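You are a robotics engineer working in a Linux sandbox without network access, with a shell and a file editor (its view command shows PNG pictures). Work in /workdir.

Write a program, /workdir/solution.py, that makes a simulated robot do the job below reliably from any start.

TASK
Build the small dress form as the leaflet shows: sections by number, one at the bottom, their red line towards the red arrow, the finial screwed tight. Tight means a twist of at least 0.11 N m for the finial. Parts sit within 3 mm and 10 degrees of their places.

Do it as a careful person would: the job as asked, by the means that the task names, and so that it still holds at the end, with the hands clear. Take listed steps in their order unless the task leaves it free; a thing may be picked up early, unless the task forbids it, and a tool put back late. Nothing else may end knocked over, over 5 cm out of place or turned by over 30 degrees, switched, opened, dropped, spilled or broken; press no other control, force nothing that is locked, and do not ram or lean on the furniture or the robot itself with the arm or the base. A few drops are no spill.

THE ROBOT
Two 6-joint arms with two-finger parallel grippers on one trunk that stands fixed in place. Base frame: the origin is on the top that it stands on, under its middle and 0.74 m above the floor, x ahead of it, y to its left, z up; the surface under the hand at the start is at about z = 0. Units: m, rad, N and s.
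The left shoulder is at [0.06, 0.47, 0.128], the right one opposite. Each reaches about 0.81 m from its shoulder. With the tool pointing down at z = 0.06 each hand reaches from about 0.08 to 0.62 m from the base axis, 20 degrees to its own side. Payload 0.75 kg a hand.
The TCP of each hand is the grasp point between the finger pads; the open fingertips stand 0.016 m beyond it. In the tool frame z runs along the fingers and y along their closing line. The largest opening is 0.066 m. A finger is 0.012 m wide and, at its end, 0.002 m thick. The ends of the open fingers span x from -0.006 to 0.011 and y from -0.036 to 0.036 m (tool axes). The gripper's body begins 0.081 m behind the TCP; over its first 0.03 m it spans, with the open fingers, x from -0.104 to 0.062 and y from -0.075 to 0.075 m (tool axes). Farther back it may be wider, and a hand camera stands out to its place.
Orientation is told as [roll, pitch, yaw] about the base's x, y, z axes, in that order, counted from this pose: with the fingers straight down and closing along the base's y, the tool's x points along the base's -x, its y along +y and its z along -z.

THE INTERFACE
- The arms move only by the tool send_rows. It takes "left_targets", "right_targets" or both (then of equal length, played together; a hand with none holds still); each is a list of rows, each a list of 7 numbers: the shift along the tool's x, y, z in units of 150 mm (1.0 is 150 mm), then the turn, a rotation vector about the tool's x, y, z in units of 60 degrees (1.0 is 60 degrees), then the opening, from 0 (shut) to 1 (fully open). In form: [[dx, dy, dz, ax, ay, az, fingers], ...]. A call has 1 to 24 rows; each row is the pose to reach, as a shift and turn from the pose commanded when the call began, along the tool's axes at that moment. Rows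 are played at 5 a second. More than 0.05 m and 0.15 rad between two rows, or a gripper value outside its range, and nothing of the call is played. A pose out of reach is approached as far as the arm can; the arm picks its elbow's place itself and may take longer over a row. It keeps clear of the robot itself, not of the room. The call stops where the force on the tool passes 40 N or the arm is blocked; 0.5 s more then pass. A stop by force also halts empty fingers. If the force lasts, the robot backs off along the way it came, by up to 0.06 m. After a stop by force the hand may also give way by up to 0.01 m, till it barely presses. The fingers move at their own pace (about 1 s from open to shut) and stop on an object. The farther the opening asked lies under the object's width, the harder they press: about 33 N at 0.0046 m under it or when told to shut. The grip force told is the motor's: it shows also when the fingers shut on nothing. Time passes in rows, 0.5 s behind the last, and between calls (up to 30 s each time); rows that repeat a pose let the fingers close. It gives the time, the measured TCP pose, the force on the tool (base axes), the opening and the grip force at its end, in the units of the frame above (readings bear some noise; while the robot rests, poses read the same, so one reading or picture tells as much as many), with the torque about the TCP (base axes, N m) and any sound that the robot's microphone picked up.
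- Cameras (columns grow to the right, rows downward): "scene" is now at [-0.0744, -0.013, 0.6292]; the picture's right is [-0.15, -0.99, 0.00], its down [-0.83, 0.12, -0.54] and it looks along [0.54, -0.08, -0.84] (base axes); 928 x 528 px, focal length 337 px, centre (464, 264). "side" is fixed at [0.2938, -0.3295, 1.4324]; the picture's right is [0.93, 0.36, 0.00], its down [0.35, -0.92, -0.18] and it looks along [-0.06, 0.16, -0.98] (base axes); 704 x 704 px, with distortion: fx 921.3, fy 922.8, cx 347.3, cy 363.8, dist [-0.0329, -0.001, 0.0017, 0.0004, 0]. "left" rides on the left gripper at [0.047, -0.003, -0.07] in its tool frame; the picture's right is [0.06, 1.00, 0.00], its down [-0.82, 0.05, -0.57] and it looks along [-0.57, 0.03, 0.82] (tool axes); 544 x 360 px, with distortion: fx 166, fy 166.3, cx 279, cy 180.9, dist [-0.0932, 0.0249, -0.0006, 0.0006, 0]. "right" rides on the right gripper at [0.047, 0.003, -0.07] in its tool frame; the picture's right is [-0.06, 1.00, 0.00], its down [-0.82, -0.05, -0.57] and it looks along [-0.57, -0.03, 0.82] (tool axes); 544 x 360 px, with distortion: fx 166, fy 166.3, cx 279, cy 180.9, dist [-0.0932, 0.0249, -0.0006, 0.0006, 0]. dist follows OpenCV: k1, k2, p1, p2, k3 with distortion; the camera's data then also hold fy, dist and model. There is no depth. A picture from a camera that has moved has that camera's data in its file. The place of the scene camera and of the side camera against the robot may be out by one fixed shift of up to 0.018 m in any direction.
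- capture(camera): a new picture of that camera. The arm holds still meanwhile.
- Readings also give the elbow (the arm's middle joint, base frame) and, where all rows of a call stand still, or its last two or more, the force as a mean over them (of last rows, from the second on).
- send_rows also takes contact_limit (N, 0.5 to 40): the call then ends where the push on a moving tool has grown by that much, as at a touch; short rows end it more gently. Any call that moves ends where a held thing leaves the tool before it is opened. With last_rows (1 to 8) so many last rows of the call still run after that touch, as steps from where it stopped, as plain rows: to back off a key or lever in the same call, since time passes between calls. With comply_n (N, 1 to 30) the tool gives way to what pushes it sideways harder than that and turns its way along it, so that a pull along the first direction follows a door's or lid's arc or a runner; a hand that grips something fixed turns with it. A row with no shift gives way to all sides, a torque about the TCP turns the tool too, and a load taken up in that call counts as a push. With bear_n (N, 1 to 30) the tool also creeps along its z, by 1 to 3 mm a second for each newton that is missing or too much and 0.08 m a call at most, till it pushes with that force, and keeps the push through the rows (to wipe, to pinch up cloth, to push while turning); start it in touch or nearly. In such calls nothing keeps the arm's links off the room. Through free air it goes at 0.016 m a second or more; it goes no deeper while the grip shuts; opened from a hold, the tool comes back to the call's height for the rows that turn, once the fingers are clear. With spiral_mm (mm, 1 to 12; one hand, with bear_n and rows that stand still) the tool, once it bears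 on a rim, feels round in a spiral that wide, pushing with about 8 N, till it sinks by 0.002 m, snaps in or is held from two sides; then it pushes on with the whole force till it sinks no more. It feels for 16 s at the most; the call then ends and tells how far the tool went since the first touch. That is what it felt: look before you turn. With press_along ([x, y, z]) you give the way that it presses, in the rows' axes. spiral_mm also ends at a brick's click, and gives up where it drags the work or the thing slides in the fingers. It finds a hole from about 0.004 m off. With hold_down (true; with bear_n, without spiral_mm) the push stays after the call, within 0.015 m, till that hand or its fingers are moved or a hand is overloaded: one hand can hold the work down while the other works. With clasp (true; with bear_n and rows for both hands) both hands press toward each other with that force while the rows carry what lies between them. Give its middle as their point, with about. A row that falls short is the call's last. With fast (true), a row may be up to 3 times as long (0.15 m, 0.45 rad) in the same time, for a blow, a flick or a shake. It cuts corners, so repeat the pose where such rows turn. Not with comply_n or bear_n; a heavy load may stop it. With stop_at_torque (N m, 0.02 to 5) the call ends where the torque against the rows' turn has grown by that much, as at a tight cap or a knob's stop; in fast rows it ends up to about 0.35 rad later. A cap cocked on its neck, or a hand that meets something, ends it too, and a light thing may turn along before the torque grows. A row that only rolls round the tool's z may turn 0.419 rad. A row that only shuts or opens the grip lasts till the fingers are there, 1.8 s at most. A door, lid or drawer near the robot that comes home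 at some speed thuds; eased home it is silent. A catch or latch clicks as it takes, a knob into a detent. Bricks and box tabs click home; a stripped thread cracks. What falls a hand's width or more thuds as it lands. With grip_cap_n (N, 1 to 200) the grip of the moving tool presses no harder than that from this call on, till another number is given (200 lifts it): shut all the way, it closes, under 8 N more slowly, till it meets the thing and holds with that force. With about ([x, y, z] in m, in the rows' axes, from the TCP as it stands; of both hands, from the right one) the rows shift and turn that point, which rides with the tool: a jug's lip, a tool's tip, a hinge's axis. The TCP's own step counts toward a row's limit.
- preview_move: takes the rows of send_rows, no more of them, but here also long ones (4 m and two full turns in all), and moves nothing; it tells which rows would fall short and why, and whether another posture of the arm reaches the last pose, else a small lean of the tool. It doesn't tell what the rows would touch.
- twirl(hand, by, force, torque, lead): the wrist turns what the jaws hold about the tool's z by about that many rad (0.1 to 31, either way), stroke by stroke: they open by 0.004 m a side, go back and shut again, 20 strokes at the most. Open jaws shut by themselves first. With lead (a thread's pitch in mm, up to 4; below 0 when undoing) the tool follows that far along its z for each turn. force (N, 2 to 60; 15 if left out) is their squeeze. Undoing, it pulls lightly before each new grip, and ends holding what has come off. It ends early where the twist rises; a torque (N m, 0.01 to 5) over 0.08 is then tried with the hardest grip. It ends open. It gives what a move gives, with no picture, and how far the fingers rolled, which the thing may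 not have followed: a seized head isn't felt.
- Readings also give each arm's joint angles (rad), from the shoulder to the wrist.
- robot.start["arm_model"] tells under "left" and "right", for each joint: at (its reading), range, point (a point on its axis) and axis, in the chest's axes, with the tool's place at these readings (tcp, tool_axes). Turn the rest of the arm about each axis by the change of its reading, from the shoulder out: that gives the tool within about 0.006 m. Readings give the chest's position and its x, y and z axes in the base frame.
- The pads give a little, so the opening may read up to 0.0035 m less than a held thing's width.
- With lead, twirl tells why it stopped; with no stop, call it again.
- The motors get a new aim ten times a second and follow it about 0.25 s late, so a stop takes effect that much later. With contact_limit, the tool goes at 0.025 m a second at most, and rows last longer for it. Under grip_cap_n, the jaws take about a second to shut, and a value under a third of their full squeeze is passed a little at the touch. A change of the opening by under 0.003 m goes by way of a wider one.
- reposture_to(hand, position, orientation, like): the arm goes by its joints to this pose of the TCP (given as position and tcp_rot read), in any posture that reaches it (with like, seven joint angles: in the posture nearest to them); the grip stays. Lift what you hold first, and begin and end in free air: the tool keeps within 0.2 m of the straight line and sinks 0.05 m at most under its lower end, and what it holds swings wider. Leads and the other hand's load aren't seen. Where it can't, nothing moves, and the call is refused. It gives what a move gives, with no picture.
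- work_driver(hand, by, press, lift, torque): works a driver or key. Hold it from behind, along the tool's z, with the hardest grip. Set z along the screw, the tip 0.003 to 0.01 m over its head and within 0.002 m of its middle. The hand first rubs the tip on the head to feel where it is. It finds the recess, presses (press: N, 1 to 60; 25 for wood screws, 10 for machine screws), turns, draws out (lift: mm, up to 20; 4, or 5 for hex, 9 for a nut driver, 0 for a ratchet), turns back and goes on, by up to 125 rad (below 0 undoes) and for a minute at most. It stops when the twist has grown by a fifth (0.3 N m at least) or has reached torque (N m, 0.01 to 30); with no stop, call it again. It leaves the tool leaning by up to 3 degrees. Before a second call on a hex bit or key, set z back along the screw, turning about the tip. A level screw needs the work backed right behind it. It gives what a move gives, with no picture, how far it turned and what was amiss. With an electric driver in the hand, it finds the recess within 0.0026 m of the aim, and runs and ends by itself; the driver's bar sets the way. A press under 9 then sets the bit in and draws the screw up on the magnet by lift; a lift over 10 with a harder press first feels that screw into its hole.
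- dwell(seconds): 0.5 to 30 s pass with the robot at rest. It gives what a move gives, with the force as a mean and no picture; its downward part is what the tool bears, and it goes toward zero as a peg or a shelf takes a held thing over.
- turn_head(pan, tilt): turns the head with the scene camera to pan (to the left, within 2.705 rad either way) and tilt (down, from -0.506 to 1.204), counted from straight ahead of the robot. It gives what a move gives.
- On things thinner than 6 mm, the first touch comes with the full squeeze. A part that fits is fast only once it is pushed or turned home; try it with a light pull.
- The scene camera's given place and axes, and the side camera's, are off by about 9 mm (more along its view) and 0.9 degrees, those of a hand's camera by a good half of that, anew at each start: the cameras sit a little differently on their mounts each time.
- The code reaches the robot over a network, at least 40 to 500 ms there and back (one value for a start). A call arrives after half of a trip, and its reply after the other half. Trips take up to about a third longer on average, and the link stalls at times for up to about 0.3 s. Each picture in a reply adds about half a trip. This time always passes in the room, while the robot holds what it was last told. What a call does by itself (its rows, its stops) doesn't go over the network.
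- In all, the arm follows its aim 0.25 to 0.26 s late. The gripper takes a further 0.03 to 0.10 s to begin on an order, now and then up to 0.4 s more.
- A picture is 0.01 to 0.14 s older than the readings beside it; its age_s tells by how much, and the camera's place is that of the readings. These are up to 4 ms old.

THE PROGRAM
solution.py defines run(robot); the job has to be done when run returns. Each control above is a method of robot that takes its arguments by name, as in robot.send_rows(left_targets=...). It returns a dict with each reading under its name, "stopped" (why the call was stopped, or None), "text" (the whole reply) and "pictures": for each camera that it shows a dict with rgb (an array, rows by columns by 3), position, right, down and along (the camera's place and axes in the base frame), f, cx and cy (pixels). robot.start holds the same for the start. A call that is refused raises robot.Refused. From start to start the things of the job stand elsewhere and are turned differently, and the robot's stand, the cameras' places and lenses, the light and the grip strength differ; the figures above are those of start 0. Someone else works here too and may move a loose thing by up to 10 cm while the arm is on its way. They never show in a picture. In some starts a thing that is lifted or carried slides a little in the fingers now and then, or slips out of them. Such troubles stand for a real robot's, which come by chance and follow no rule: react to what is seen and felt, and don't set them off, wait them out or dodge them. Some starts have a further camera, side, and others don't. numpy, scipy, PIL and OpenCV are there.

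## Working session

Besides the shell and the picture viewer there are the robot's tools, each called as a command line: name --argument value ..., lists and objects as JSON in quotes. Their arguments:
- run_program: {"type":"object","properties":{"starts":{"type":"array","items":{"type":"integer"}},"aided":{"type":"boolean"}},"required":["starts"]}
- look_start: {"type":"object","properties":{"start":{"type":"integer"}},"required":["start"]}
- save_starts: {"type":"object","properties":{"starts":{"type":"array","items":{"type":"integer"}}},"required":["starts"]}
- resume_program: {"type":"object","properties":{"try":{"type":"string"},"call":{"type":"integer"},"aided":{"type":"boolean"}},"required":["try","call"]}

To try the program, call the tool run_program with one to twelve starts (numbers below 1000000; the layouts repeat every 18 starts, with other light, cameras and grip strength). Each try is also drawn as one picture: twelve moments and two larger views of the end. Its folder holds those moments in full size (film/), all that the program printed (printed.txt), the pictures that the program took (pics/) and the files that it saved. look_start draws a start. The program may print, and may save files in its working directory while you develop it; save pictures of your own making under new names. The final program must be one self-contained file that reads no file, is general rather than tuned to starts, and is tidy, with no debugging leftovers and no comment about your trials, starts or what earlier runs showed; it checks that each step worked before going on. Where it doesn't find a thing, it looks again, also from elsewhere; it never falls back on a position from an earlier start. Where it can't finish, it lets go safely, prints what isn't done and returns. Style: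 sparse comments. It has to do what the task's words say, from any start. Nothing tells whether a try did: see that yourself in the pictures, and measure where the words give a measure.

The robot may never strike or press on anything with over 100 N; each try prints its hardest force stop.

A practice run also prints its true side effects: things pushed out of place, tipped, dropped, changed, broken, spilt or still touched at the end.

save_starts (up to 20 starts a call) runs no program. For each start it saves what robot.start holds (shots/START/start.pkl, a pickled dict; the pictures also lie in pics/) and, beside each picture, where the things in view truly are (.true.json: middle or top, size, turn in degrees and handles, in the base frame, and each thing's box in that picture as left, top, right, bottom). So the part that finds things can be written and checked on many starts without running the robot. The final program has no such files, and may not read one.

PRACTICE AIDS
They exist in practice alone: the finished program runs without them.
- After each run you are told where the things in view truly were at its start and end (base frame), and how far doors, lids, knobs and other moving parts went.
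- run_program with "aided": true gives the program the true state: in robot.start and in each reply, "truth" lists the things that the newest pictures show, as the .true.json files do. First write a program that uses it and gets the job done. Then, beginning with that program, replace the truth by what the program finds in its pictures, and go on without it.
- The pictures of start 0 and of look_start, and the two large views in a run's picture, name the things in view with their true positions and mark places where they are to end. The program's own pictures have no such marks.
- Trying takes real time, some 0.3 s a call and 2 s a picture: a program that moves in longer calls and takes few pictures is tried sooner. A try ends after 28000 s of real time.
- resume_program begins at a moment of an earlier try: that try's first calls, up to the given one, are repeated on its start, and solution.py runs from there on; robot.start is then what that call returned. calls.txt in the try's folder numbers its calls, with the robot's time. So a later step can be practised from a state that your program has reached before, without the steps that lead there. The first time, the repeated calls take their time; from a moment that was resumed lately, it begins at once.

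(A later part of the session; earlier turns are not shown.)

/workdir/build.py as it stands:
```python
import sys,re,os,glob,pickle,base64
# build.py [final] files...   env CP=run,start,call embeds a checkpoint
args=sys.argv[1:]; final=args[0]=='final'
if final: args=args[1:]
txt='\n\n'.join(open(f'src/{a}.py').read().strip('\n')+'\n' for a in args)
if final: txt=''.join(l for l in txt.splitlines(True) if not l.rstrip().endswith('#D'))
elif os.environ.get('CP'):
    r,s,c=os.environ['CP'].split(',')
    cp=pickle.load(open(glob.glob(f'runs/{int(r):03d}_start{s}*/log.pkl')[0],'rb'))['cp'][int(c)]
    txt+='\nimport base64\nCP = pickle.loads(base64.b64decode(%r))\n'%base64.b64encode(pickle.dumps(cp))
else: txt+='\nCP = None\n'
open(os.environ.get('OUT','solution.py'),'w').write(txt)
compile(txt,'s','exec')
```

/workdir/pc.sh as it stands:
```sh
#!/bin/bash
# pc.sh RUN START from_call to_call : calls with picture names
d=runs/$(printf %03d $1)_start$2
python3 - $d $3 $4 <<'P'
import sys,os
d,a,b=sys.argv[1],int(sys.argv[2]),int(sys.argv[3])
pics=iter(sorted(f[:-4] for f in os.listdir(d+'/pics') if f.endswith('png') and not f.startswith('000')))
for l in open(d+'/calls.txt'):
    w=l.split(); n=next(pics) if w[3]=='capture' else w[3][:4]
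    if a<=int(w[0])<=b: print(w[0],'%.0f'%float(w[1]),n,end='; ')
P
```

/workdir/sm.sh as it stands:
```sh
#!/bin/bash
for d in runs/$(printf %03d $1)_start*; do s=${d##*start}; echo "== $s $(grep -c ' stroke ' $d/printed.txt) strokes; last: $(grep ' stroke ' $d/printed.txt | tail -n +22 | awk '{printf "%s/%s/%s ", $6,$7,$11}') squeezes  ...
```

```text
                                                                                                                                                                                                                                                                                                                                                                                                                                                                                                                                                                                                                                                                                                                                                                                                                                                                                                                                                                                                                                                                                                                                                                                                                                                                                                                                                                                                                                                                                                                                                                                                                                                                                                                                                                                                                                                                                                                                                                                                                                                                                                                          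                                                                                                                                                                                                                                                                                                                                                                                                                                                                        .

start 241: the program ran to its end; ended at 1184 s after 511 calls; force stops 0; side effects: none; picture: runs/045_start241/film.png
truly, at the start (base frame, m): wooden spacer middle [0.098, -0.121, 0.02], turned 4.0 degrees; thigh section middle [0.379, -0.399, 0.02], turned 4.0 degrees; hip section middle [0.245, 0.119, 0.02], turned -174.0 degrees; belly section middle [0.373, -0.188, 0.02], turned 177.0 degrees; waist section middle [0.359, 0.214, 0.02], turned -124.0 degrees; rib section middle [0.168, -0.371, 0.02], turned 12.0 degrees; bust section middle [0.261, 0.26, 0.02], turned 118.0 degrees; shoulder section middle [0.241, -0.263, 0.02], turned -133.0 degrees; neck piece middle [0.319, 0.371, 0.018], turned -28.0 degrees; square pole middle [0.352, 0.11, 0.133], turned -90.0 degrees; finial middle [0.218, -0.576, 0.016], turned -74.0 degrees; dress form kit board middle [0.282, -0.05, 0.022], turned -90.0 degrees; form foot middle [0.232, -0.05, 0.026], turned -90.0 degrees; dress form leaflet middle [0.542, -0.055, 0.133], turned -89.0 degrees
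truly, at the end (base frame, m): wooden spacer middle [0.232, -0.05, 0.063], turned -76.0 degrees; thigh section middle [0.234, -0.05, 0.094], turned -92.0 degrees; hip section middle [0.234, -0.05, 0.116], turned -92.0 degrees; belly section middle [0.232, -0.05, 0.138], turned -91.0 degrees; waist section middle [0.23, -0.05, 0.16], turned -91.0 degrees; rib section middle [0.227, -0.05, 0.181], turned -93.0 degrees; bust section middle [0.227, -0.05, 0.203], turned -95.0 degrees; shoulder section middle [0.231, -0.05, 0.225], turned -93.0 degrees; neck piece middle [0.232, -0.05, 0.245], turned -166.0 degrees; square pole middle [0.232, -0.05, 0.143], turned -93.0 degrees; finial middle [0.231, -0.05, 0.272], turned 133.0 degrees
                                                                                                                                                                                                                                                                                                                                                                                                                                                                                                                                                                                                                                                                                                                                                                                                                                                                                                                                                                                                                                                                                                                                                                                                                                                                                                                                                                                                                                                                                                                                                                                                                                                                                                                       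                                                                                                                                                                                                                                                                                                                                                                                                                                                                                                                                                                                                                                                                                                                                                                                                                                                                           .

start 242: the program ran to its end; ended at 1094 s after 490 calls; force stops 0; side effects: none; picture: runs/045_start242/film.png
truly, at the start (base frame, m): wooden spacer middle [0.201, -0.324, 0.029], turned 134.0 degrees; thigh section middle [0.355, -0.205, 0.02], turned 125.0 degrees; hip section middle [0.214, 0.233, 0.02], turned 115.0 degrees; belly section middle [0.349, -0.107, 0.02], turned 173.0 degrees; waist section middle [0.411, 0.461, 0.02], turned -82.0 degrees; rib section middle [0.257, -0.234, 0.02], turned -105.0 degrees; bust section middle [0.206, 0.386, 0.02], turned -168.0 degrees; shoulder section middle [0.197, -0.064, 0.02], turned -176.0 degrees; neck piece middle [0.352, 0.269, 0.018], turned -51.0 degrees; square pole middle [0.402, 0.21, 0.133], turned -90.0 degrees; finial middle [0.349, -0.311, 0.025], turned 42.0 degrees; form foot middle [0.282, 0.05, 0.026], turned -90.0 degrees; dress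 form kit board middle [0.332, 0.05, 0.022], turned -90.0 degrees; dress form leaflet middle [0.62, -0.019, 0.133], turned -91.0 degrees
truly, at the end (base frame, m): wooden spacer middle [0.282, 0.049, 0.063], turned 87.0 degrees; thigh section middle [0.284, 0.05, 0.094], turned -93.0 degrees; hip section middle [0.283, 0.05, 0.116], turned -93.0 degrees; belly section middle [0.282, 0.05, 0.138], turned -93.0 degrees; waist section middle [0.28, 0.05, 0.16], turned -93.0 degrees; rib section middle [0.277, 0.05, 0.181], turned -93.0 degrees; bust section middle [0.277, 0.05, 0.203], turned -94.0 degrees; shoulder section middle [0.281, 0.05, 0.225], turned -92.0 degrees; neck piece middle [0.281, 0.05, 0.245], turned -37.0 degrees; square pole middle [0.282, 0.05, 0.143], turned -93.0 degrees; finial middle [0.282, 0.05, 0.272], turned 7.0 degrees
                                                                                                                                                                                                                                                                                                                                                                                                                                                                                                                                                                                                                                                                                                                                                                                                                                                                                                                                                                                                                                                                                                                                                                                                                                                                                                                                                                                                                                                                                                                                                                                            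                                                                                                                                                                                                                                                                                                                                                                                                                                                                                                                                                                                                                                                                                                                                                                                                                                                                                                                                                                                                      .

start 243: the program ran to its end; ended at 1232 s after 519 calls; force stops 0; side effects: none; picture: runs/045_start243/film.png
truly, at the start (base frame, m): wooden spacer middle [0.169, -0.123, 0.02], turned 146.0 degrees; thigh section middle [0.327, -0.295, 0.02], turned 19.0 degrees; hip section middle [0.204, 0.172, 0.02], turned 21.0 degrees; belly section middle [0.39, -0.184, 0.02], turned 115.0 degrees; waist section middle [0.42, 0.26, 0.02], turned -118.0 degrees; rib section middle [0.176, -0.359, 0.017], turned 79.0 degrees; bust section middle [0.187, 0.32, 0.019], turned 7.0 degrees; shoulder section middle [0.195, -0.222, 0.02], turned -14.0 degrees; neck piece middle [0.456, 0.182, 0.018], turned 160.0 degrees; square pole middle [0.402, 0.16, 0.133], turned -90.0 degrees; finial middle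 [0.344, -0.397, 0.025], turned -15.0 degrees; form foot middle [0.282, 0.0, 0.026], turned -90.0 degrees; dress form kit board middle [0.332, 0.0, 0.022], turned -90.0 degrees; dress form leaflet middle [0.594, 0.053, 0.133], turned -90.0 degrees
truly, at the end (base frame, m): wooden spacer middle [0.282, 0.0, 0.063], turned 65.0 degrees; thigh section middle [0.284, 0.0, 0.094], turned -93.0 degrees; hip section middle [0.284, 0.0, 0.116], turned -94.0 degrees; belly section middle [0.282, 0.0, 0.138], turned -94.0 degrees; waist section middle [0.28, 0.0, 0.16], turned -94.0 degrees; rib section middle [0.277, 0.0, 0.181], turned -92.0 degrees; bust section middle [0.278, 0.0, 0.203], turned -94.0 degrees; shoulder section middle [0.281, 0.0, 0.225], turned -94.0 degrees; neck piece middle [0.281, 0.0, 0.245], turned 126.0 degrees; square pole middle [0.282, 0.0, 0.143], turned -93.0 degrees; finial middle [0.282, 0.0, 0.272], turned -28.0 degrees
                                                                                                                                                                                                                                                                                                                                                                                                                                                                                                                                                                                                                                                                                                                                                                                                                                                                                                                                                                                                                                                                                                                                                                                                                                                                                                                                                                                                                                                                                       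                                                                                                                                                                                                                                                                                                                                                                                                                                                                                                                                                                                                                                                                                                                                                                                                                                                                                                                                                                                                                                                                                                           .

start 244: the program ran to its end; ended at 1134 s after 526 calls; force stops 0; side effects: none; picture: runs/045_start244/film.png
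truly, at the start (base frame, m): wooden spacer middle [0.389, -0.416, 0.015], turned 4.0 degrees; thigh section middle [0.487, -0.288, 0.017], turned -136.0 degrees; hip section middle [0.234, 0.183, 0.02], turned -166.0 degrees; belly section middle [0.393, -0.163, 0.02], turned 18.0 degrees; waist section middle [0.434, 0.324, 0.02], turned 46.0 degrees; rib section middle [0.267, -0.259, 0.02], turned -7.0 degrees; bust section middle [0.261, 0.346, 0.02], turned -10.0 degrees; shoulder section middle [0.262, -0.105, 0.02], turned -80.0 degrees; neck piece middle [0.223, 0.416, 0.018], turned 166.0 degrees; square pole middle [0.402, 0.21, 0.133], turned -90.0 degrees; finial middle [0.341, -0.326, 0.025], turned -7.0 degrees; form foot middle [0.282, 0.05, 0.026], turned -90.0 degrees; dress form kit board middle [0.332, 0.05, 0.022], turned -90.0 degrees; dress form leaflet middle [0.605, 0.077, 0.133], turned -89.0 degrees
truly, at the end (base frame, m): wooden spacer middle [0.282, 0.05, 0.063], turned -9.0 degrees; thigh section middle [0.284, 0.05, 0.094], turned -93.0 degrees; hip section middle [0.283, 0.05, 0.116], turned -94.0 degrees; belly section middle [0.282, 0.05, 0.138], turned -94.0 degrees; waist section middle [0.28, 0.05, 0.16], turned -93.0 degrees; rib section middle [0.277, 0.05, 0.181], turned -93.0 degrees; bust section middle [0.277, 0.05, 0.203], turned -93.0 degrees; shoulder section middle [0.281, 0.05, 0.225], turned -93.0 degrees; neck piece middle [0.281, 0.05, 0.245], turned -166.0 degrees; square pole middle [0.282, 0.05, 0.143], turned -93.0 degrees; finial middle [0.282, 0.05, 0.272], turned -40.0 degrees
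                                                                                                                                                                                                                                                                                                                                                                                                                                                                                                                                                                                                                                                                                                                                                                                                                                                                                                                                                                                                                                                                                                                                                                                                                                                                                                                                                                                                                                                                                                                                                                                                                                                                                                                                                                                                                                                                                                                                                                                                                                                                                                                                                                                                                                                                                                                                                                                                                                                                                                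                                                                                                  .
```

```bash
cd /workdir && cp old/final_044.py solution.py; ./sm.sh 45; python3 near.py 45; ./pc.sh 44 309 36 304 | sed 's/[0-9]* [0-9]* send; /./g; s/ [0-9]*_/ /g'
```

```text
== 233 24 strokes; last: 0/-50/0.02 1/-49/0.22 2/-32/-0.29  squeezes 2
      2   55   148s v23 rejected right lean 56
      1  270   594s v61 rejected left lean 42
== 234 24 strokes; last: 0/-51/-0.02 1/-49/0.20 2/-49/0.13  squeezes 2
      2  340   749s v76 rejected right lean 54
== 235 24 strokes; last: 0/-50/0.03 1/-49/0.22 2/-34/-0.33  squeezes 2
      1 Trying again: the section 4 sticks on the pole.
== 236 24 strokes; last: 0/-50/-0.03 1/-49/0.20 2/-49/0.17  squeezes 2
== 237 24 strokes; last: 0/-50/-0.04 1/-49/0.19 2/-49/0.22  squeezes 2
      1 Trying again: the section 4 has slipped in the fingers.
== 238 24 strokes; last: 0/-50/-0.09 1/-49/0.13 2/-48/0.18  squeezes 2
== 239 24 strokes; last: 0/-50/-0.09 1/-49/0.19 2/-49/0.12  squeezes 2
== 240 24 strokes; last: 0/-50/-0.04 1/-48/0.22 2/-49/0.16  squeezes 2
      2  271   572s v63 rejected left lean 41
      1  279   587s v64 dragged (true [-136.0 255.0 20.0] yaw 38 tilt 0) [-7.2 14.7 16.8]
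== 241 24 strokes; last: 0/-50/-0.02 1/-50/0.17 2/-28/-0.28  squeezes 2
      1 Trying again: the section 5 has slipped in the fingers.
== 242 24 strokes; last: 0/-50/0.00 1/-49/0.16 2/-49/0.28  squeezes 2
== 243 25 strokes; last: 0/-50/-0.03 0/-50/0.08 1/-47/0.19 2/-29/-0.27  squeezes 2
      1 Trying again: the section 1 has slipped in the fingers.
== 244 25 strokes; last: 0/-50/-0.04 0/-49/0.10 1/-48/0.26 2/-26/-0.34  squeezes 2
      1  317   633s v73 rejected left lean 42
grip err 182 med 0.71 2.85 45:236@38/pole, 2.35 45:240@393/finial, 1.77 45:236@187/s4, 1.61 45:241@38/pole, 1.61 45:244@38/pole,
grip tilt 182 med 0.00 2.00 45:236@38/pole, 1.00 45:233@185/s3, 1.00 45:233@314/s7, 1.00 45:233@327/s7, 1.00 45:233@38/pole,
grip miss 182 med 1.30 4.08 45:243@326/s7, 3.88 45:244@246/s5, 3.16 45:233@314/s7, 3.13 45:238@290/finial, 3.04 45:236@332/finial,
hand q 153 med 0.45 0.32 45:234@108/s1, 0.32 45:234@171/s3, 0.32 45:243@202/s3, 0.32 45:244@190/s3, 0.33 45:243@116/s1,
hand err 153 med 1.34 3.86 45:244@216/s4, 3.31 45:234@42/pole, 3.14 45:238@42/pole, 2.74 45:243@45/pole, 2.72 45:234@45/pole,
placed q 147 med 0.51 0.37 45:236@297/s7, 0.41 45:234@315/s7, 0.42 45:236@319/neck piece, 0.42 45:238@264/s7, 0.42 45:238@284/neck piece,
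placed z 123 med 0.50 1.60 45:237@85/spacer, 1.40 45:233@369/neck piece, 1.40 45:243@93/spacer, 1.30 45:233@228/s4, 1.30 45:234@339/neck piece,
placed yaw 147 med 0.10 4.60 45:239@233/s4, 3.80 45:236@297/s7, 3.20 45:235@215/s4, 2.00 45:241@319/s6, 2.00 45:243@343/s7,
inspect q 176 med 0.62 0.08 45:244@237/s5, 0.09 45:237@57/spacer, 0.47 45:244@70/spacer, 0.48 45:238@300/finial, 0.49 45:237@369/finial,
down z 50 med 0.10 7.30 45:237@225/s4, 3.70 45:243@122/s1, 2.00 45:236@243/s6, 1.40 45:243@291/s6, 1.30 45:237@166/s3,
tip err 108 med 1.00 4.20 45:233@80/spacer, 2.61 45:242@105/s1, 2.00 45:240@194/s3, 1.94 45:234@325/neck piece, 1.94 45:238@274/neck piece,
low z 191 med 1.80 20.90 45:235@208/s4, 8.10 45:244@224/s4, 7.00 45:241@212/s4, 5.60 45:234@204/s4, 5.60 45:236@198/s4,
seated z 107 med 0.40 2.30 45:237@109/s1, 2.00 45:241@214/s4, 1.80 45:239@227/s4, 1.80 45:244@227/s4, 1.70 45:234@116/s1,
probes 132 med 1.00 3.00 45:237/s4, 3.00 45:240/pole, 3.00 45:241/s5, 3.00 45:243/pole, 3.00 45:243/s1,
plans 132 med 1.00 3.00 45:236/finial, 3.00 45:237/finial, 3.00 45:237/s4, 3.00 45:240/finial, 3.00 45:241/s5,
.....41 109 left; 42 110 scene; .44 120 left; 45 120 scene; ......52 143 left; .54 147 scene; 55 148 prev; .57 153 right; ......64 169 right; 65 169 scene; ...........77 197 right; .79 201 scene; 80 202 prev; ..83 209 right; ......90 228 right; 91 228 scene; ............104 257 right; .106 262 scene; 107 263 prev; .109 267 left; ....114 276 scene; ....119 284 prev; .121 290 left; .....127 303 left; 128 304 scene; ............141 332 left; .143 337 scene; 144 338 prev; .146 343 right; ....151 351 scene; .....157 365 prev; ..160 375 right; .....166 388 right; 167 388 scene; ...........179 414 right; .181 418 scene; 182 419 prev; .184 423 left; .....190 434 scene; ....195 445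 prev; ..198 454 left; .....204 468 left; 205 468 scene; ...........217 493 left; .219 498 scene; 220 499 prev; .222 504 right; .....228 517 right; 229 517 scene; ............242 545 right; .244 549 scene; 245 550 prev; .247 555 left; ......254 571 left; 255 572 scene; ............268 598 left; .270 603 scene; 271 604 prev; .273 609 right; ..........284 634 right; .286 638 scene; .288 643 right; .290 647 scene; 291 648 prev; .293 654 right; ......300 668 right; 301 669 scene; ...
```

```bash
cd /workdir; python3 build.py base dbg arm kit see plan bench job x0
```

```text
(no output)
```

run_program --starts '[245,246,247,248,249,250,251,252,253,254,255,256]' --aided true

```text
start 245: the program ran to its end; ended at 1066 s after 479 calls; force stops 0; side effects: none; picture: runs/046_start245/film.png
truly, at the start (base frame, m): wooden spacer middle [0.548, -0.35, 0.02], turned 58.0 degrees; thigh section middle [0.406, -0.226, 0.02], turned -76.0 degrees; hip section middle [0.161, 0.134, 0.016], turned 127.0 degrees; belly section middle [0.421, -0.083, 0.02], turned 170.0 degrees; waist section middle [0.345, 0.371, 0.02], turned -96.0 degrees; rib section middle [0.196, -0.271, 0.02], turned 4.0 degrees; bust section middle [0.233, 0.349, 0.02], turned 167.0 degrees; shoulder section middle [0.198, -0.123, 0.02], turned 155.0 degrees; neck piece middle [0.464, 0.325, 0.018], turned 115.0 degrees; square pole middle [0.402, 0.16, 0.133], turned -90.0 degrees; finial middle [0.344, -0.37, 0.025], turned -18.0 degrees; form foot middle [0.282, 0.0, 0.026], turned -90.0 degrees; dress form kit board middle [0.332, 0.0, 0.022], turned -90.0 degrees; dress form leaflet middle [0.618, 0.029, 0.133], turned -86.0 degrees
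truly, at the end (base frame, m): wooden spacer middle [0.281, 0.0, 0.063], turned 20.0 degrees; thigh section middle [0.284, 0.0, 0.094], turned -94.0 degrees; hip section middle [0.284, 0.0, 0.116], turned -94.0 degrees; belly section middle [0.282, 0.0, 0.138], turned -94.0 degrees; waist section middle [0.28, 0.0, 0.16], turned -94.0 degrees; rib section middle [0.277, 0.001, 0.181], turned -94.0 degrees; bust section middle [0.277, 0.0, 0.203], turned -94.0 degrees; shoulder section middle [0.281, 0.0, 0.225], turned -93.0 degrees; neck piece middle [0.281, 0.0, 0.245], turned -23.0 degrees; square pole middle [0.281, 0.0, 0.143], turned -93.0 degrees; finial middle [0.281, 0.0, 0.272], turned 142.0 degrees
                                                                                                                                                                                                                                                                                                                                                                                                                                                                                                                                                                                                                                                                                                                                                                                                                                                                                                                                                                                                                                                                                                                                                                                                                                                                                                                                                                                                                                                                                                                                                                                                                                                                                                                                             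                                                                                                                                                                                                                                                                                                                                                                                                                                                                                                                                                                                                                                                                                                                                                                                                                                                     .

start 246: the program ran to its end; ended at 1091 s after 486 calls; force stops 0; side effects: none; picture: runs/046_start246/film.png
truly, at the start (base frame, m): wooden spacer middle [0.326, -0.491, 0.02], turned -1.0 degrees; thigh section middle [0.38, -0.266, 0.02], turned -50.0 degrees; hip section middle [0.327, 0.149, 0.02], turned 117.0 degrees; belly section middle [0.366, -0.142, 0.02], turned -88.0 degrees; waist section middle [0.377, 0.351, 0.02], turned 159.0 degrees; rib section middle [0.198, -0.331, 0.02], turned 16.0 degrees; bust section middle [0.21, 0.334, 0.02], turned 112.0 degrees; shoulder section middle [0.25, -0.207, 0.02], turned 95.0 degrees; neck piece middle [0.23, 0.158, 0.018], turned -137.0 degrees; square pole middle [0.402, 0.16, 0.133], turned -90.0 degrees; finial middle [0.491, -0.363, 0.014], turned 92.0 degrees; form foot middle [0.282, 0.0, 0.026], turned -90.0 degrees; dress form kit board middle [0.332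, 0.0, 0.022], turned -90.0 degrees; dress form leaflet middle [0.604, -0.062, 0.133], turned -85.0 degrees
truly, at the end (base frame, m): wooden spacer middle [0.281, 0.0, 0.063], turned -172.0 degrees; thigh section middle [0.284, 0.0, 0.094], turned -95.0 degrees; hip section middle [0.283, 0.0, 0.116], turned -94.0 degrees; belly section middle [0.282, 0.0, 0.138], turned -95.0 degrees; waist section middle [0.28, 0.0, 0.16], turned -95.0 degrees; rib section middle [0.277, 0.0, 0.181], turned -94.0 degrees; bust section middle [0.277, 0.0, 0.203], turned -96.0 degrees; shoulder section middle [0.281, 0.0, 0.225], turned -94.0 degrees; neck piece middle [0.281, 0.0, 0.245], turned -99.0 degrees; square pole middle [0.281, 0.0, 0.143], turned -93.0 degrees; finial middle [0.281, 0.0, 0.272], turned 118.0 degrees
                                                                                                                                                                                                                                                                                                                                                                                                                                                                                                                                                                                                                                                                                                                                                                                                                                                                                                                                                                                                                                                                                                                                                                                                                                                                                                                                                                                                                                                                                                                                                                                                                                 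                                                                                                                                                                                                                                                                                                                                                                                                                                                                                                                                                                                                                                                                                                                                                                                                                                                                                                                                                                 .

start 247: the program ran to its end; ended at 1069 s after 477 calls; force stops 0; side effects: none; picture: runs/046_start247/film.png
truly, at the start (base frame, m): wooden spacer middle [0.469, -0.13, 0.029], turned 74.0 degrees; thigh section middle [0.338, -0.255, 0.02], turned 73.0 degrees; hip section middle [0.248, 0.194, 0.02], turned -147.0 degrees; belly section middle [0.362, -0.15, 0.02], turned 74.0 degrees; waist section middle [0.46, 0.349, 0.02], turned -26.0 degrees; rib section middle [0.198, -0.36, 0.02], turned 127.0 degrees; bust section middle [0.307, 0.304, 0.02], turned -150.0 degrees; shoulder section middle [0.217, -0.18, 0.02], turned 51.0 degrees; neck piece middle [0.208, 0.365, 0.018], turned 171.0 degrees; square pole middle [0.402, 0.16, 0.133], turned -90.0 degrees; finial middle [0.466, -0.396, 0.025], turned -142.0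 degrees; form foot middle [0.282, 0.0, 0.026], turned -90.0 degrees; dress form kit board middle [0.332, 0.0, 0.022], turned -90.0 degrees; dress form leaflet middle [0.615, 0.031, 0.133], turned -88.0 degrees
truly, at the end (base frame, m): wooden spacer middle [0.282, 0.0, 0.063], turned -140.0 degrees; thigh section middle [0.284, 0.0, 0.094], turned -93.0 degrees; hip section middle [0.284, 0.0, 0.116], turned -93.0 degrees; belly section middle [0.282, 0.0, 0.138], turned -93.0 degrees; waist section middle [0.28, 0.0, 0.16], turned -93.0 degrees; rib section middle [0.277, 0.0, 0.181], turned -93.0 degrees; bust section middle [0.277, 0.0, 0.203], turned -95.0 degrees; shoulder section middle [0.281, 0.0, 0.225], turned -92.0 degrees; neck piece middle [0.281, 0.0, 0.245], turned 19.0 degrees; square pole middle [0.282, 0.0, 0.143], turned -93.0 degrees; finial middle [0.282, 0.0, 0.272], turned -160.0 degrees
                                                                                                                                                                                                                                                                                                                                                                                                                                                                                                                                                                                                                                                                                                                                                                                                                                                                                                                                                                                                                                                                                                                                                                                                                                                                                                                                                                                                                                                                                                                          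                                                                                                                                                                                                                                                                                                                                                                                                                                                                                                                                                                                                                                                                                                                                                                                                                                                                                                                                                                                                                                                                        .

start 248: the program ran to its end; ended at 1113 s after 486 calls; force stops 0; side effects: none; picture: runs/046_start248/film.png
truly, at the start (base frame, m): wooden spacer middle [0.388, -0.337, 0.029], turned -166.0 degrees; thigh section middle [0.318, -0.227, 0.02], turned -97.0 degrees; hip section middle [0.131, 0.225, 0.018], turned 25.0 degrees; belly section middle [0.323, -0.094, 0.02], turned -28.0 degrees; waist section middle [0.375, 0.393, 0.02], turned 83.0 degrees; rib section middle [0.169, -0.31, 0.02], turned -38.0 degrees; bust section middle [0.185, 0.341, 0.02], turned 4.0 degrees; shoulder section middle [0.152, -0.131, 0.02], turned 123.0 degrees; neck piece middle [0.367, 0.469, 0.018], turned -167.0 degrees; square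 pole middle [0.352, 0.21, 0.133], turned -90.0 degrees; finial middle [0.301, -0.444, 0.016], turned -170.0 degrees; form foot middle [0.232, 0.05, 0.026], turned -90.0 degrees; dress form kit board middle [0.282, 0.05, 0.022], turned -90.0 degrees; dress form leaflet middle [0.558, 0.048, 0.133], turned -87.0 degrees
truly, at the end (base frame, m): wooden spacer middle [0.232, 0.05, 0.063], turned 158.0 degrees; thigh section middle [0.233, 0.05, 0.094], turned -94.0 degrees; hip section middle [0.233, 0.05, 0.116], turned -95.0 degrees; belly section middle [0.232, 0.05, 0.138], turned -95.0 degrees; waist section middle [0.23, 0.05, 0.16], turned -95.0 degrees; rib section middle [0.227, 0.051, 0.181], turned -94.0 degrees; bust section middle [0.227, 0.05, 0.203], turned -96.0 degrees; shoulder section middle [0.231, 0.05, 0.225], turned -94.0 degrees; neck piece middle [0.231, 0.05, 0.245], turned 26.0 degrees; square pole middle [0.231, 0.05, 0.143], turned -93.0 degrees; finial middle [0.231, 0.05, 0.272], turned 8.0 degrees
                                                                                                                                                                                                                                                                                                                                                                                                                                                                                                                                                                                                                                                                                                                                                                                                                                                                                                                                                                                                                                                                                                                                                                                                                                                                                                                                                                                                    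                                                                                                                                                                                                                                                                                                                                                                                                                                                                                                                                                                                                                                                                                                                                                                                                                                                                                                                                                                                                                                                                                                                                                                                              .

start 249: the program ran to its end; ended at 1143 s after 453 calls; force stops 0; side effects: none; picture: runs/046_start249/film.png
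truly, at the start (base frame, m): wooden spacer middle [0.25, -0.558, 0.02], turned 175.0 degrees; thigh section middle [0.477, -0.313, 0.019], turned 10.0 degrees; hip section middle [0.332, 0.143, 0.02], turned 178.0 degrees; belly section middle [0.442, -0.148, 0.02], turned -103.0 degrees; waist section middle [0.46, 0.225, 0.02], turned -43.0 degrees; rib section middle [0.292, -0.393, 0.02], turned 126.0 degrees; bust section middle [0.301, 0.277, 0.02], turned -163.0 degrees; shoulder section middle [0.266, -0.244, 0.02], turned -7.0 degrees; neck piece middle [0.154, 0.233, 0.009], turned 25.0 degrees; square pole middle [0.402, 0.11, 0.133], turned -90.0 degrees; finial middle [0.416, -0.44, 0.025], turned -94.0 degrees; form foot middle [0.282, -0.05, 0.026], turned -90.0 degrees; dress form kit board middle [0.332, -0.05, 0.022], turned -90.0 degrees; dress form leaflet middle [0.601, -0.045, 0.133], turned -92.0 degrees
truly, at the end (base frame, m): wooden spacer middle [0.282, -0.05, 0.063], turned 19.0 degrees; thigh section middle [0.284, -0.05, 0.094], turned -93.0 degrees; hip section middle [0.284, -0.05, 0.116], turned -93.0 degrees; belly section middle [0.282, -0.05, 0.138], turned -94.0 degrees; waist section middle [0.28, -0.05, 0.16], turned -94.0 degrees; rib section middle [0.277, -0.05, 0.181], turned -92.0 degrees; bust section middle [0.277, -0.05, 0.203], turned -94.0 degrees; shoulder section middle [0.281, -0.05, 0.225], turned -93.0 degrees; neck piece middle [0.281, -0.05, 0.245], turned 78.0 degrees; square pole middle [0.282, -0.05, 0.143], turned -93.0 degrees; finial middle [0.282, -0.05, 0.272], turned 84.0 degrees
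                                                                                                                                                                                                                                                                                                                                                                                                                                                                                                                                                                                                                                                                                                                                                                                                                                                                                                                                                                                                                                                                                                                                                                                                                                                                                                                                                                                                                                                                                                                                                                                                                                                                                                                                                                                                                                                                                                                                                                                                                                                                                                                                                                                                                                                                                                                                                                                                                                                                                                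                                                                                                  .

start 250: the program ran to its end; ended at 1107 s after 434 calls; force stops 0; side effects: none; picture: runs/046_start250/film.png
truly, at the start (base frame, m): wooden spacer middle [0.269, -0.39, 0.029], turned 38.0 degrees; thigh section middle [0.421, -0.294, 0.02], turned -103.0 degrees; hip section middle [0.239, 0.194, 0.02], turned 60.0 degrees; belly section middle [0.359, -0.122, 0.02], turned -98.0 degrees; waist section middle [0.406, 0.277, 0.02], turned -91.0 degrees; rib section middle [0.179, -0.354, 0.02], turned 24.0 degrees; bust section middle [0.185, 0.309, 0.02], turned 172.0 degrees; shoulder section middle [0.239, -0.16, 0.02], turned -53.0 degrees; neck piece middle [0.431, 0.346, 0.014], turned 154.0 degrees; square pole middle [0.352, 0.16, 0.133], turned -90.0 degrees; finial middle [0.315, -0.527, 0.016], turned 13.0 degrees; dress form kit board middle [0.282, 0.0, 0.022], turned -90.0 degrees; form foot middle [0.232, 0.0, 0.026], turned -90.0 degrees; dress form leaflet middle [0.55, -0.001, 0.133], turned -91.0 degrees
truly, at the end (base frame, m): wooden spacer middle [0.232, 0.0, 0.063], turned 4.0 degrees; thigh section middle [0.234, 0.0, 0.094], turned -94.0 degrees; hip section middle [0.234, -0.001, 0.116], turned -95.0 degrees; belly section middle [0.232, 0.0, 0.138], turned -94.0 degrees; waist section middle [0.23, 0.0, 0.16], turned -94.0 degrees; rib section middle [0.227, 0.0, 0.181], turned -92.0 degrees; bust section middle [0.227, 0.0, 0.203], turned -95.0 degrees; shoulder section middle [0.231, 0.0, 0.225], turned -93.0 degrees; neck piece middle [0.232, -0.001, 0.245], turned -38.0 degrees; square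 pole middle [0.232, 0.0, 0.143], turned -93.0 degrees; finial middle [0.231, 0.0, 0.272], turned -140.0 degrees
                                                                                                                                                                                                                                                                                                                                                                                                                                                                                                                                                                                                                                                                                                                                                                                                                                                                                                                                                                                                                                                                                                                                                                                                                                                                                                                                                                                                                                                                                                                                                                                                                                                                                                                                                                                                                                                                                                                                                                                                                                                                                                                                                                                                                                                                                                                                                                               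                                                                                                                                                                                                                   .

start 251: the program ran to its end; ended at 1114 s after 498 calls; force stops 0; side effects: none; picture: runs/046_start251/film.png
truly, at the start (base frame, m): wooden spacer middle [0.17, -0.377, 0.029], turned -90.0 degrees; thigh section middle [0.299, -0.224, 0.02], turned -17.0 degrees; hip section middle [0.24, 0.14, 0.02], turned 148.0 degrees; belly section middle [0.368, -0.089, 0.02], turned 129.0 degrees; waist section middle [0.26, 0.246, 0.02], turned 169.0 degrees; rib section middle [0.155, -0.297, 0.02], turned -51.0 degrees; bust section middle [0.145, 0.273, 0.02], turned -37.0 degrees; shoulder section middle [0.13, -0.147, 0.018], turned -44.0 degrees; neck piece middle [0.115, 0.103, 0.009], turned 179.0 degrees; square pole middle [0.352, 0.16, 0.133], turned -90.0 degrees; finial middle [0.362, -0.347, 0.025], turned 108.0 degrees; dress form kit board middle [0.282, 0.0, 0.022], turned -90.0 degrees; form foot middle [0.232, 0.0, 0.026], turned -90.0 degrees; dress form leaflet middle [0.567, -0.006, 0.133], turned -86.0 degrees
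truly, at the end (base frame, m): wooden spacer middle [0.232, 0.0, 0.063], turned 80.0 degrees; thigh section middle [0.234, 0.0, 0.094], turned -92.0 degrees; hip section middle [0.234, 0.0, 0.116], turned -93.0 degrees; belly section middle [0.232, 0.0, 0.138], turned -93.0 degrees; waist section middle [0.23, 0.0, 0.16], turned -93.0 degrees; rib section middle [0.227, 0.0, 0.181], turned -92.0 degrees; bust section middle [0.228, 0.0, 0.203], turned -92.0 degrees; shoulder section middle [0.231, 0.0, 0.225], turned -93.0 degrees; neck piece middle [0.232, 0.0, 0.245], turned -120.0 degrees; square pole middle [0.232, 0.0, 0.143], turned -91.0 degrees; finial middle [0.232, 0.0, 0.272], turned -91.0 degrees
                                                                                                                                                                                                                                                                                                                                                                                                                                                                                                                                                                                                                                                                                                                                                                                                                                                                                                                                                                                                                                                                                                                                                                                                                                                                                                                                                                                                                                                                                                                                                                                                                                                                                                                                              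                                                                                                                                                                                                                                                                                                                                                                                                                                                                                                                                                                                                                                                                                                                                                                                                                                                    .

start 252: the program ran to its end; ended at 1149 s after 466 calls; force stops 0; side effects: none; picture: runs/046_start252/film.png
truly, at the start (base frame, m): wooden spacer middle [0.147, -0.269, 0.02], turned -94.0 degrees; thigh section middle [0.352, -0.309, 0.02], turned -165.0 degrees; hip section middle [0.188, 0.165, 0.019], turned -109.0 degrees; belly section middle [0.392, -0.155, 0.02], turned -165.0 degrees; waist section middle [0.438, 0.346, 0.02], turned 123.0 degrees; rib section middle [0.227, -0.353, 0.02], turned -130.0 degrees; bust section middle [0.333, 0.217, 0.02], turned 100.0 degrees; shoulder section middle [0.217, -0.165, 0.02], turned 132.0 degrees; neck piece middle [0.46, 0.145, 0.018], turned -14.0 degrees; square pole middle [0.402, 0.16, 0.133], turned -90.0 degrees; finial middle [0.221, -0.479, 0.016], turned 179.0 degrees; form foot middle [0.282, 0.0, 0.026], turned -90.0 degrees; dress form kit board middle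 [0.332, 0.0, 0.022], turned -90.0 degrees; dress form leaflet middle [0.616, 0.04, 0.133], turned -86.0 degrees
truly, at the end (base frame, m): wooden spacer middle [0.282, 0.0, 0.063], turned -174.0 degrees; thigh section middle [0.284, 0.0, 0.094], turned -93.0 degrees; hip section middle [0.284, 0.0, 0.116], turned -94.0 degrees; belly section middle [0.282, 0.0, 0.138], turned -94.0 degrees; waist section middle [0.28, 0.0, 0.16], turned -94.0 degrees; rib section middle [0.277, 0.0, 0.181], turned -92.0 degrees; bust section middle [0.278, 0.0, 0.203], turned -94.0 degrees; shoulder section middle [0.281, 0.0, 0.225], turned -94.0 degrees; neck piece middle [0.282, -0.001, 0.245], turned -17.0 degrees; square pole middle [0.282, 0.0, 0.143], turned -94.0 degrees; finial middle [0.282, 0.0, 0.272], turned 11.0 degrees
                                                                                                                                                                                                                                                                                                                                                                                                                                                                                                                                                                                                                                                                                                                                                                                                                                                                                                                                                                                                                                                                                                                                                                                                                                                                                                                                                                                                                                                                                                                                                                                                                          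                                                                                                                                                                                                                                                                                                                                                                                                                                                                                                                                                                                                                                                                                                                                                                                                                                                                                                                                                                        .

start 253: the program ran to its end; ended at 1214 s after 503 calls; force stops 0; side effects: none; picture: runs/046_start253/film.png
truly, at the start (base frame, m): wooden spacer middle [0.449, -0.227, 0.015], turned 92.0 degrees; thigh section middle [0.297, -0.266, 0.02], turned 78.0 degrees; hip section middle [0.242, 0.19, 0.02], turned -36.0 degrees; belly section middle [0.301, -0.154, 0.02], turned -121.0 degrees; waist section middle [0.322, 0.302, 0.02], turned 179.0 degrees; rib section middle [0.138, -0.234, 0.019], turned -145.0 degrees; bust section middle [0.136, 0.314, 0.019], turned 145.0 degrees; shoulder section middle [0.163, -0.117, 0.02], turned 139.0 degrees; neck piece middle [0.264, 0.357, 0.018], turned -175.0 degrees; square pole middle [0.352, 0.21, 0.133], turned -90.0 degrees; finial middle [0.373, -0.379,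 0.025], turned -52.0 degrees; form foot middle [0.232, 0.05, 0.026], turned -90.0 degrees; dress form kit board middle [0.282, 0.05, 0.022], turned -90.0 degrees; dress form leaflet middle [0.565, 0.159, 0.133], turned -92.0 degrees
truly, at the end (base frame, m): wooden spacer middle [0.232, 0.05, 0.063], turned 137.0 degrees; thigh section middle [0.233, 0.05, 0.094], turned -94.0 degrees; hip section middle [0.234, 0.05, 0.116], turned -94.0 degrees; belly section middle [0.232, 0.05, 0.138], turned -95.0 degrees; waist section middle [0.23, 0.05, 0.16], turned -94.0 degrees; rib section middle [0.227, 0.051, 0.181], turned -94.0 degrees; bust section middle [0.227, 0.05, 0.203], turned -95.0 degrees; shoulder section middle [0.231, 0.05, 0.225], turned -94.0 degrees; neck piece middle [0.231, 0.05, 0.245], turned 180.0 degrees; square pole middle [0.232, 0.05, 0.143], turned -93.0 degrees; finial middle [0.231, 0.05, 0.272], turned 109.0 degrees; dress form leaflet middle [0.565, 0.159, 0.133], turned -92.0 degrees
                                                                                                                                                                                                                                                                                                                                                                                                                                                                                                                                                                                                                                                                                                                                                                                                                                                                                                                                                                                                                                                                                                                                                                                                                                                                                                                                                                                                                 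                                                                                                                                                                                                                                                                                                                                                                                                                                                                                                                                                                                                                                                                                                                                                                                                                                                                                                                                                                                                                                                                                                                                                                                 .

start 254: the program ran to its end; ended at 1138 s after 497 calls; force stops 0; side effects: none; picture: runs/046_start254/film.png
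truly, at the start (base frame, m): wooden spacer middle [0.455, -0.17, 0.029], turned -73.0 degrees; thigh section middle [0.325, -0.284, 0.02], turned 101.0 degrees; hip section middle [0.292, 0.159, 0.02], turned -56.0 degrees; belly section middle [0.344, -0.133, 0.02], turned -59.0 degrees; waist section middle [0.323, 0.303, 0.02], turned -1.0 degrees; rib section middle [0.225, -0.299, 0.02], turned 14.0 degrees; bust section middle [0.165, 0.272, 0.016], turned -179.0 degrees; shoulder section middle [0.201, -0.133, 0.02], turned 168.0 degrees; neck piece middle [0.258, 0.273, 0.018], turned -90.0 degrees; square pole middle [0.402, 0.16, 0.133], turned -90.0 degrees; finial middle [0.503, -0.323, 0.013], turned 88.0 degrees; form foot middle [0.282, 0.0, 0.026], turned -90.0 degrees; dress form kit board middle [0.332, 0.0, 0.022], turned -90.0 degrees; dress form leaflet middle [0.6, 0.028, 0.133], turned -86.0 degrees
truly, at the end (base frame, m): wooden spacer middle [0.282, 0.0, 0.063], turned 87.0 degrees; thigh section middle [0.284, 0.0, 0.094], turned -94.0 degrees; hip section middle [0.284, 0.0, 0.116], turned -92.0 degrees; belly section middle [0.282, 0.0, 0.138], turned -94.0 degrees; waist section middle [0.28, 0.0, 0.16], turned -94.0 degrees; rib section middle [0.277, 0.001, 0.181], turned -93.0 degrees; bust section middle [0.277, 0.001, 0.203], turned -93.0 degrees; shoulder section middle [0.281, 0.001, 0.225], turned -94.0 degrees; neck piece middle [0.282, 0.0, 0.245], turned 146.0 degrees; square pole middle [0.282, 0.0, 0.143], turned -92.0 degrees; finial middle [0.282, 0.001, 0.272], turned -56.0 degrees
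                                                                                                                                                                                                                                                                                                                                                                                                                                                                                                                                                                                                                                                                                                                                                                                                                                                                                                                                                                                                                                                                                                                                                                                                                                                                                                                                                                                                                                                                                                                                                                                                                                                                                                                                                                                                                                                                                                                                                                                                                                                                                                                                                                                                                                                                                                                                                                                                                                                                                                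                                                                                                  .

start 255: the program ran to its end; ended at 1083 s after 480 calls; force stops 0; side effects: none; picture: runs/046_start255/film.png
truly, at the start (base frame, m): wooden spacer middle [0.345, -0.291, 0.029], turned -141.0 degrees; thigh section middle [0.381, -0.203, 0.02], turned 120.0 degrees; hip section middle [0.307, 0.157, 0.02], turned -131.0 degrees; belly section middle [0.437, -0.092, 0.02], turned 69.0 degrees; waist section middle [0.483, 0.303, 0.018], turned -175.0 degrees; rib section middle [0.238, -0.262, 0.02], turned -164.0 degrees; bust section middle [0.242, 0.327, 0.02], turned 26.0 degrees; shoulder section middle [0.255, -0.163, 0.02], turned -38.0 degrees; neck piece middle [0.167, 0.031, 0.009], turned 3.0 degrees; square pole middle [0.402, 0.16, 0.133], turned -90.0 degrees; finial middle [0.412, -0.455, 0.014], turned 0.0 degrees; form foot middle [0.282, 0.0, 0.026], turned -90.0 degrees; dress form kit board middle [0.332, 0.0, 0.022], turned -90.0 degrees; dress form leaflet middle [0.606, -0.071, 0.133], turned -91.0 degrees
truly, at the end (base frame, m): wooden spacer middle [0.281, 0.0, 0.063], turned 6.0 degrees; thigh section middle [0.284, 0.0, 0.094], turned -93.0 degrees; hip section middle [0.283, 0.0, 0.116], turned -93.0 degrees; belly section middle [0.282, 0.0, 0.138], turned -93.0 degrees; waist section middle [0.28, 0.0, 0.16], turned -93.0 degrees; rib section middle [0.277, 0.001, 0.181], turned -92.0 degrees; bust section middle [0.277, 0.001, 0.203], turned -93.0 degrees; shoulder section middle [0.281, 0.0, 0.225], turned -93.0 degrees; neck piece middle [0.281, 0.0, 0.245], turned -74.0 degrees; square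 pole middle [0.282, 0.0, 0.143], turned -93.0 degrees; finial middle [0.281, 0.0, 0.272], turned 122.0 degrees
                                                                                                                                                                                                                                                                                                                                                                                                                                                                                                                                                                                                                                                                                                                                                                                                                                                                                                                                                                                                                                                                                                                                                                                                                                                                                                                                                                                                                                                                                                                                                                                                                                                                                                                                                                                                                                                                                                                                                                                                                                                                                                                                                                                                                                                                                                                                                                                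                                                                                                                                                                                                                  .

start 256: the program ran to its end; ended at 996 s after 425 calls; force stops 0; side effects: none; picture: runs/046_start256/film.png
truly, at the start (base frame, m): wooden spacer middle [0.25, -0.413, 0.029], turned -22.0 degrees; thigh section middle [0.391, -0.229, 0.02], turned -99.0 degrees; hip section middle [0.242, 0.184, 0.02], turned 10.0 degrees; belly section middle [0.403, -0.038, 0.02], turned -68.0 degrees; waist section middle [0.387, 0.248, 0.02], turned -96.0 degrees; rib section middle [0.254, -0.277, 0.02], turned 22.0 degrees; bust section middle [0.348, 0.39, 0.02], turned 21.0 degrees; shoulder section middle [0.22, -0.164, 0.02], turned 154.0 degrees; neck piece middle [0.43, 0.387, 0.018], turned -21.0 degrees; square pole middle [0.402, 0.16, 0.133], turned -90.0 degrees; finial middle [0.493, -0.322, 0.014], turned 90.0 degrees; form foot middle [0.282, 0.0, 0.026], turned -90.0 degrees; dress form kit board middle [0.332, 0.0, 0.022], turned -90.0 degrees; dress form leaflet middle [0.607, -0.019, 0.133], turned -94.0 degrees
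truly, at the end (base frame, m): wooden spacer middle [0.282, -0.001, 0.063], turned -53.0 degrees; thigh section middle [0.284, 0.0, 0.094], turned -93.0 degrees; hip section middle [0.284, 0.0, 0.116], turned -93.0 degrees; belly section middle [0.282, 0.0, 0.138], turned -93.0 degrees; waist section middle [0.28, 0.0, 0.16], turned -93.0 degrees; rib section middle [0.277, 0.0, 0.181], turned -93.0 degrees; bust section middle [0.277, 0.0, 0.203], turned -94.0 degrees; shoulder section middle [0.281, 0.0, 0.225], turned -94.0 degrees; neck piece middle [0.281, -0.001, 0.245], turned -170.0 degrees; square pole middle [0.282, 0.0, 0.143], turned -92.0 degrees; finial middle [0.282, 0.0, 0.272], turned 115.0 degrees
                                                                                                                                                                                                                                                                                                                                                                                                                                                                                                                                                                                                                                                                                                                                                                                                                                                                                                                                                                                                                                                                                                                                                                                                                                                                                                                                                                                                                                                                                                                                                                                                                                                                                                                                       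                                                                                                                                                                                                                                                                                                                                                                                                                                                                                                                                                                                                                                                                                                                                                                                                                                                           .
```

```bash
cd /workdir && cp old/final_044.py solution.py; ./sm.sh 46 | grep -v rejected | cut -c1-150; python3 near.py 46 | cut -c1-130
```

```text
== 245 24 strokes; last: 0/-50/-0.04 1/-50/0.17 2/-50/0.17  squeezes 2
      1 Trying again: the section 7 has slipped in the fingers.
== 246 24 strokes; last: 0/-50/-0.04 1/-49/-0.13 2/-49/0.21  squeezes 2
== 247 25 strokes; last: 0/-50/-0.05 0/-50/0.09 1/-48/0.13 2/-28/-0.34  squeezes 2
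== 248 25 strokes; last: 0/-49/-0.03 0/-49/0.05 1/-49/0.28 2/-48/0.29  squeezes 2
== 249 24 strokes; last: 0/-50/-0.06 1/-50/0.13 2/-49/0.20  squeezes 2
== 250 24 strokes; last: 0/-50/-0.01 1/-48/0.18 2/-48/0.14  squeezes 2
== 251 25 strokes; last: 0/-50/0.05 1/-49/0.19 1/-49/0.10 2/-17/-0.29  squeezes 2
== 252 25 strokes; last: 0/-50/-0.02 1/-48/0.22 1/-49/0.08 2/-49/0.13  squeezes 2
== 253 25 strokes; last: 0/-50/0.04 1/-49/0.23 1/-49/0.09 2/-49/0.12  squeezes 2
== 254 25 strokes; last: 0/-50/-0.03 1/-49/0.12 1/-49/0.05 2/-18/-0.36  squeezes 2
== 255 24 strokes; last: 0/-50/-0.02 1/-49/0.14 2/-49/0.21  squeezes 2
== 256 24 strokes; last: 0/-50/0.05 1/-49/0.22 2/-26/-0.29  squeezes 2
grip err 169 med 0.71 2.57 46:254@38/pole, 2.17 46:256@296/finial, 1.74 46:246@345/finial, 1.71 46:248@168/s3, 1.70 46:251@38/pole
grip tilt 169 med 0.00 1.00 46:245@290/s7, 1.00 46:246@284/s7, 1.00 46:246@345/finial, 1.00 46:247@179/s3, 1.00 46:247@298/s7,
grip miss 169 med 1.28 5.91 46:253@297/s7, 4.72 46:247@283/s7, 4.12 46:246@269/s7, 3.66 46:251@299/s7, 3.32 46:253@61/spacer,
hand q 147 med 0.46 0.29 46:256@88/s1, 0.31 46:246@314/neck piece, 0.32 46:251@341/neck piece, 0.33 46:247@183/s3, 0.34 46:245@270
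hand err 147 med 1.34 5.84 46:249@42/pole, 5.71 46:247@116/s1, 5.53 46:251@341/neck piece, 4.95 46:254@42/pole, 4.36 46:246@288/s7
placed q 145 med 0.52 0.39 46:247@315/s7, 0.39 46:249@294/s7, 0.40 46:247@339/neck piece, 0.40 46:254@287/s7, 0.41 46:256@250/s7,
placed z 121 med 0.50 1.50 46:254@312/neck piece, 1.50 46:255@273/s6, 1.40 46:252@320/neck piece, 1.40 46:254@287/s7, 1.30 46:246@
placed yaw 145 med 0.20 5.50 46:256@250/s7, 4.00 46:254@148/s2, 3.60 46:251@331/s7, 2.60 46:254@287/s7, 2.20 46:252@300/s7,
inspect q 166 med 0.60 0.01 46:254@233/s6, 0.04 46:253@261/s6, 0.12 46:249@60/spacer, 0.44 46:254@242/s6, 0.47 46:254@239/s6,
tip err 109 med 1.12 5.39 46:251@82/spacer, 3.47 46:247@111/s1, 2.97 46:254@299/neck piece, 2.83 46:245@64/spacer, 2.60 46:253@80/
low z 192 med 1.70 9.10 46:251@344/neck piece, 6.20 46:254@221/s5, 5.70 46:248@228/s5, 5.10 46:245@250/s6, 5.00 46:246@202/s4,
seated z 108 med 0.40 3.50 46:245@72/spacer, 2.60 46:245@177/s3, 1.60 46:251@349/neck piece, 1.60 46:256@171/s4, 1.30 46:253@189/s
down z 37 med 0.00 1.20 46:254@331/finial, 1.10 46:246@121/s2, 0.90 46:246@336/finial, 0.90 46:255@193/s4, 0.70 46:251@303/s7,
probes 132 med 1.00 3.00 46:245/s7, 2.00 46:245/pole, 2.00 46:246/pole, 2.00 46:247/pole, 2.00 46:247/s1,
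plans 132 med 1.00 3.00 46:246/finial, 3.00 46:250/neck piece, 3.00 46:254/finial, 3.00 46:254/s6, 3.00 46:255/finial,
```

```bash
cd /workdir && for f in runs/04[356]_start*/printed.txt; do echo -n "${f:14:3} "; sed -n "/CHECKPOINT section 7/,/CHECKPOINT neck/p" $f | grep "gripped\|in hand\|left the tool;.*one$" | sed -E 's/.*gripped ([0-9.]+) (\[[^]]*\]).*/G\1\2/; s/.*in hand.*t[0-9]+\/([0-9]+)> gap (.*)/->\2 t\1;/; s/.*left the tool.*/LOST;/' | tr '\n' ' '; echo; done
```

```text
221 G49.5[1.1 0.4 -1.3] ->44.9 t15; ->44.9 t15; G49.2[1.4 -0.9 -1.2] ->48.3 t3; 
222 G50.2[0.0 -2.7 -2.2] G49.4[-0.1 2.8 0.6] ->49.4 t2; 
223 G49.5[-0.1 2.1 -2.5] LOST; G49.7[-0.1 -2.3 -2.6] LOST; G49.5[-0.4 0.7 -2.4] G49.5[1.8 0.2 -1.6] ->49.5 t2; 
224 G49.6[-0.0 -0.9 0.2] ->49.3 t0; 
225 G49.5[-0.7 1.2 -1.1] ->49.5 t3; 
226 G49.3[0.4 0.9 -0.7] ->49.3 t1; 
227 G49.5[1.0 -2.3 -0.3] ->48.8 t1; 
228 G49.8[-0.2 1.1 -2.1] G49.5[1.5 -0.6 -1.4] ->49.5 t1; 
229 G49.8[0.5 2.0 -2.0] G49.3[0.6 1.4 -0.5] ->48.3 t3; 
230 G49.8[-0.1 -1.9 -0.6] ->49.8 t0; 
231 G49.7[0.0 1.0 0.0] ->49.4 t1; 
232 G49.6[-0.3 1.1 -0.6] ->49.6 t1; 
233 G49.3[-0.6 0.1 -3.1] G49.3[0.7 1.5 -1.6] ->49.3 t2; 
234 G49.4[-0.9 0.4 -0.3] ->49.4 t2; 
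235 G49.8[-0.5 -1.5 -0.6] ->49.6 t2; 
236 G49.3[0.4 0.0 -0.3] ->49.3 t1; 
237 G49.6[-1.0 0.7 0.4] ->49.3 t2; 
238 G49.6[-0.4 -0.3 0.1] ->49.6 t1; 
239 G49.2[1.4 -1.0 -1.2] ->49.2 t2; 
240 G49.7[0.9 0.8 -1.6] G49.2[1.5 0.9 -0.9] ->49.2 t1; 
241 G49.1[-0.7 1.4 -0.6] ->49.1 t1; 
242 G49.4[-0.9 -0.7 0.5] ->48.6 t2; 
243 G49.8[-1.1 3.8 -1.0] ->49.8 t1; 
244 G49.3[1.4 1.9 -0.2] ->48.4 t2; 
245 G49.7[-0.4 -1.7 0.2] ->47.6 t0; ->47.6 t1; G49.4[0.9 1.7 0.2] ->49.4 t1; 
246 G49.8[1.5 -3.0 -2.4] G49.3[1.3 -0.8 -1.0] ->49.3 t2; 
247 G49.6[0.4 4.1 -2.3] G49.5[-0.0 2.4 0.0] ->49.5 t1; 
248 G49.8[0.8 -3.0 -0.0] ->49.5 t1; 
249 G49.3[0.2 1.6 0.5] ->49.3 t1; 
250 G49.5[0.5 0.5 -0.8] ->49.5 t1; 
251 G49.2[-1.3 1.2 -3.2] G49.4[0.5 1.1 -0.2] ->49.4 t2; 
252 G49.4[-1.0 0.3 0.3] ->49.4 t1; 
253 G49.3[-3.6 3.9 2.6] ->49.3 t1; 
254 G49.5[0.0 -0.6 0.4] ->49.5 t1; 
255 G49.2[-0.3 0.3 0.1] ->49.2 t2; 
256 G49.4[-0.4 -1.5 0.4] ->49.0 t2; 
```

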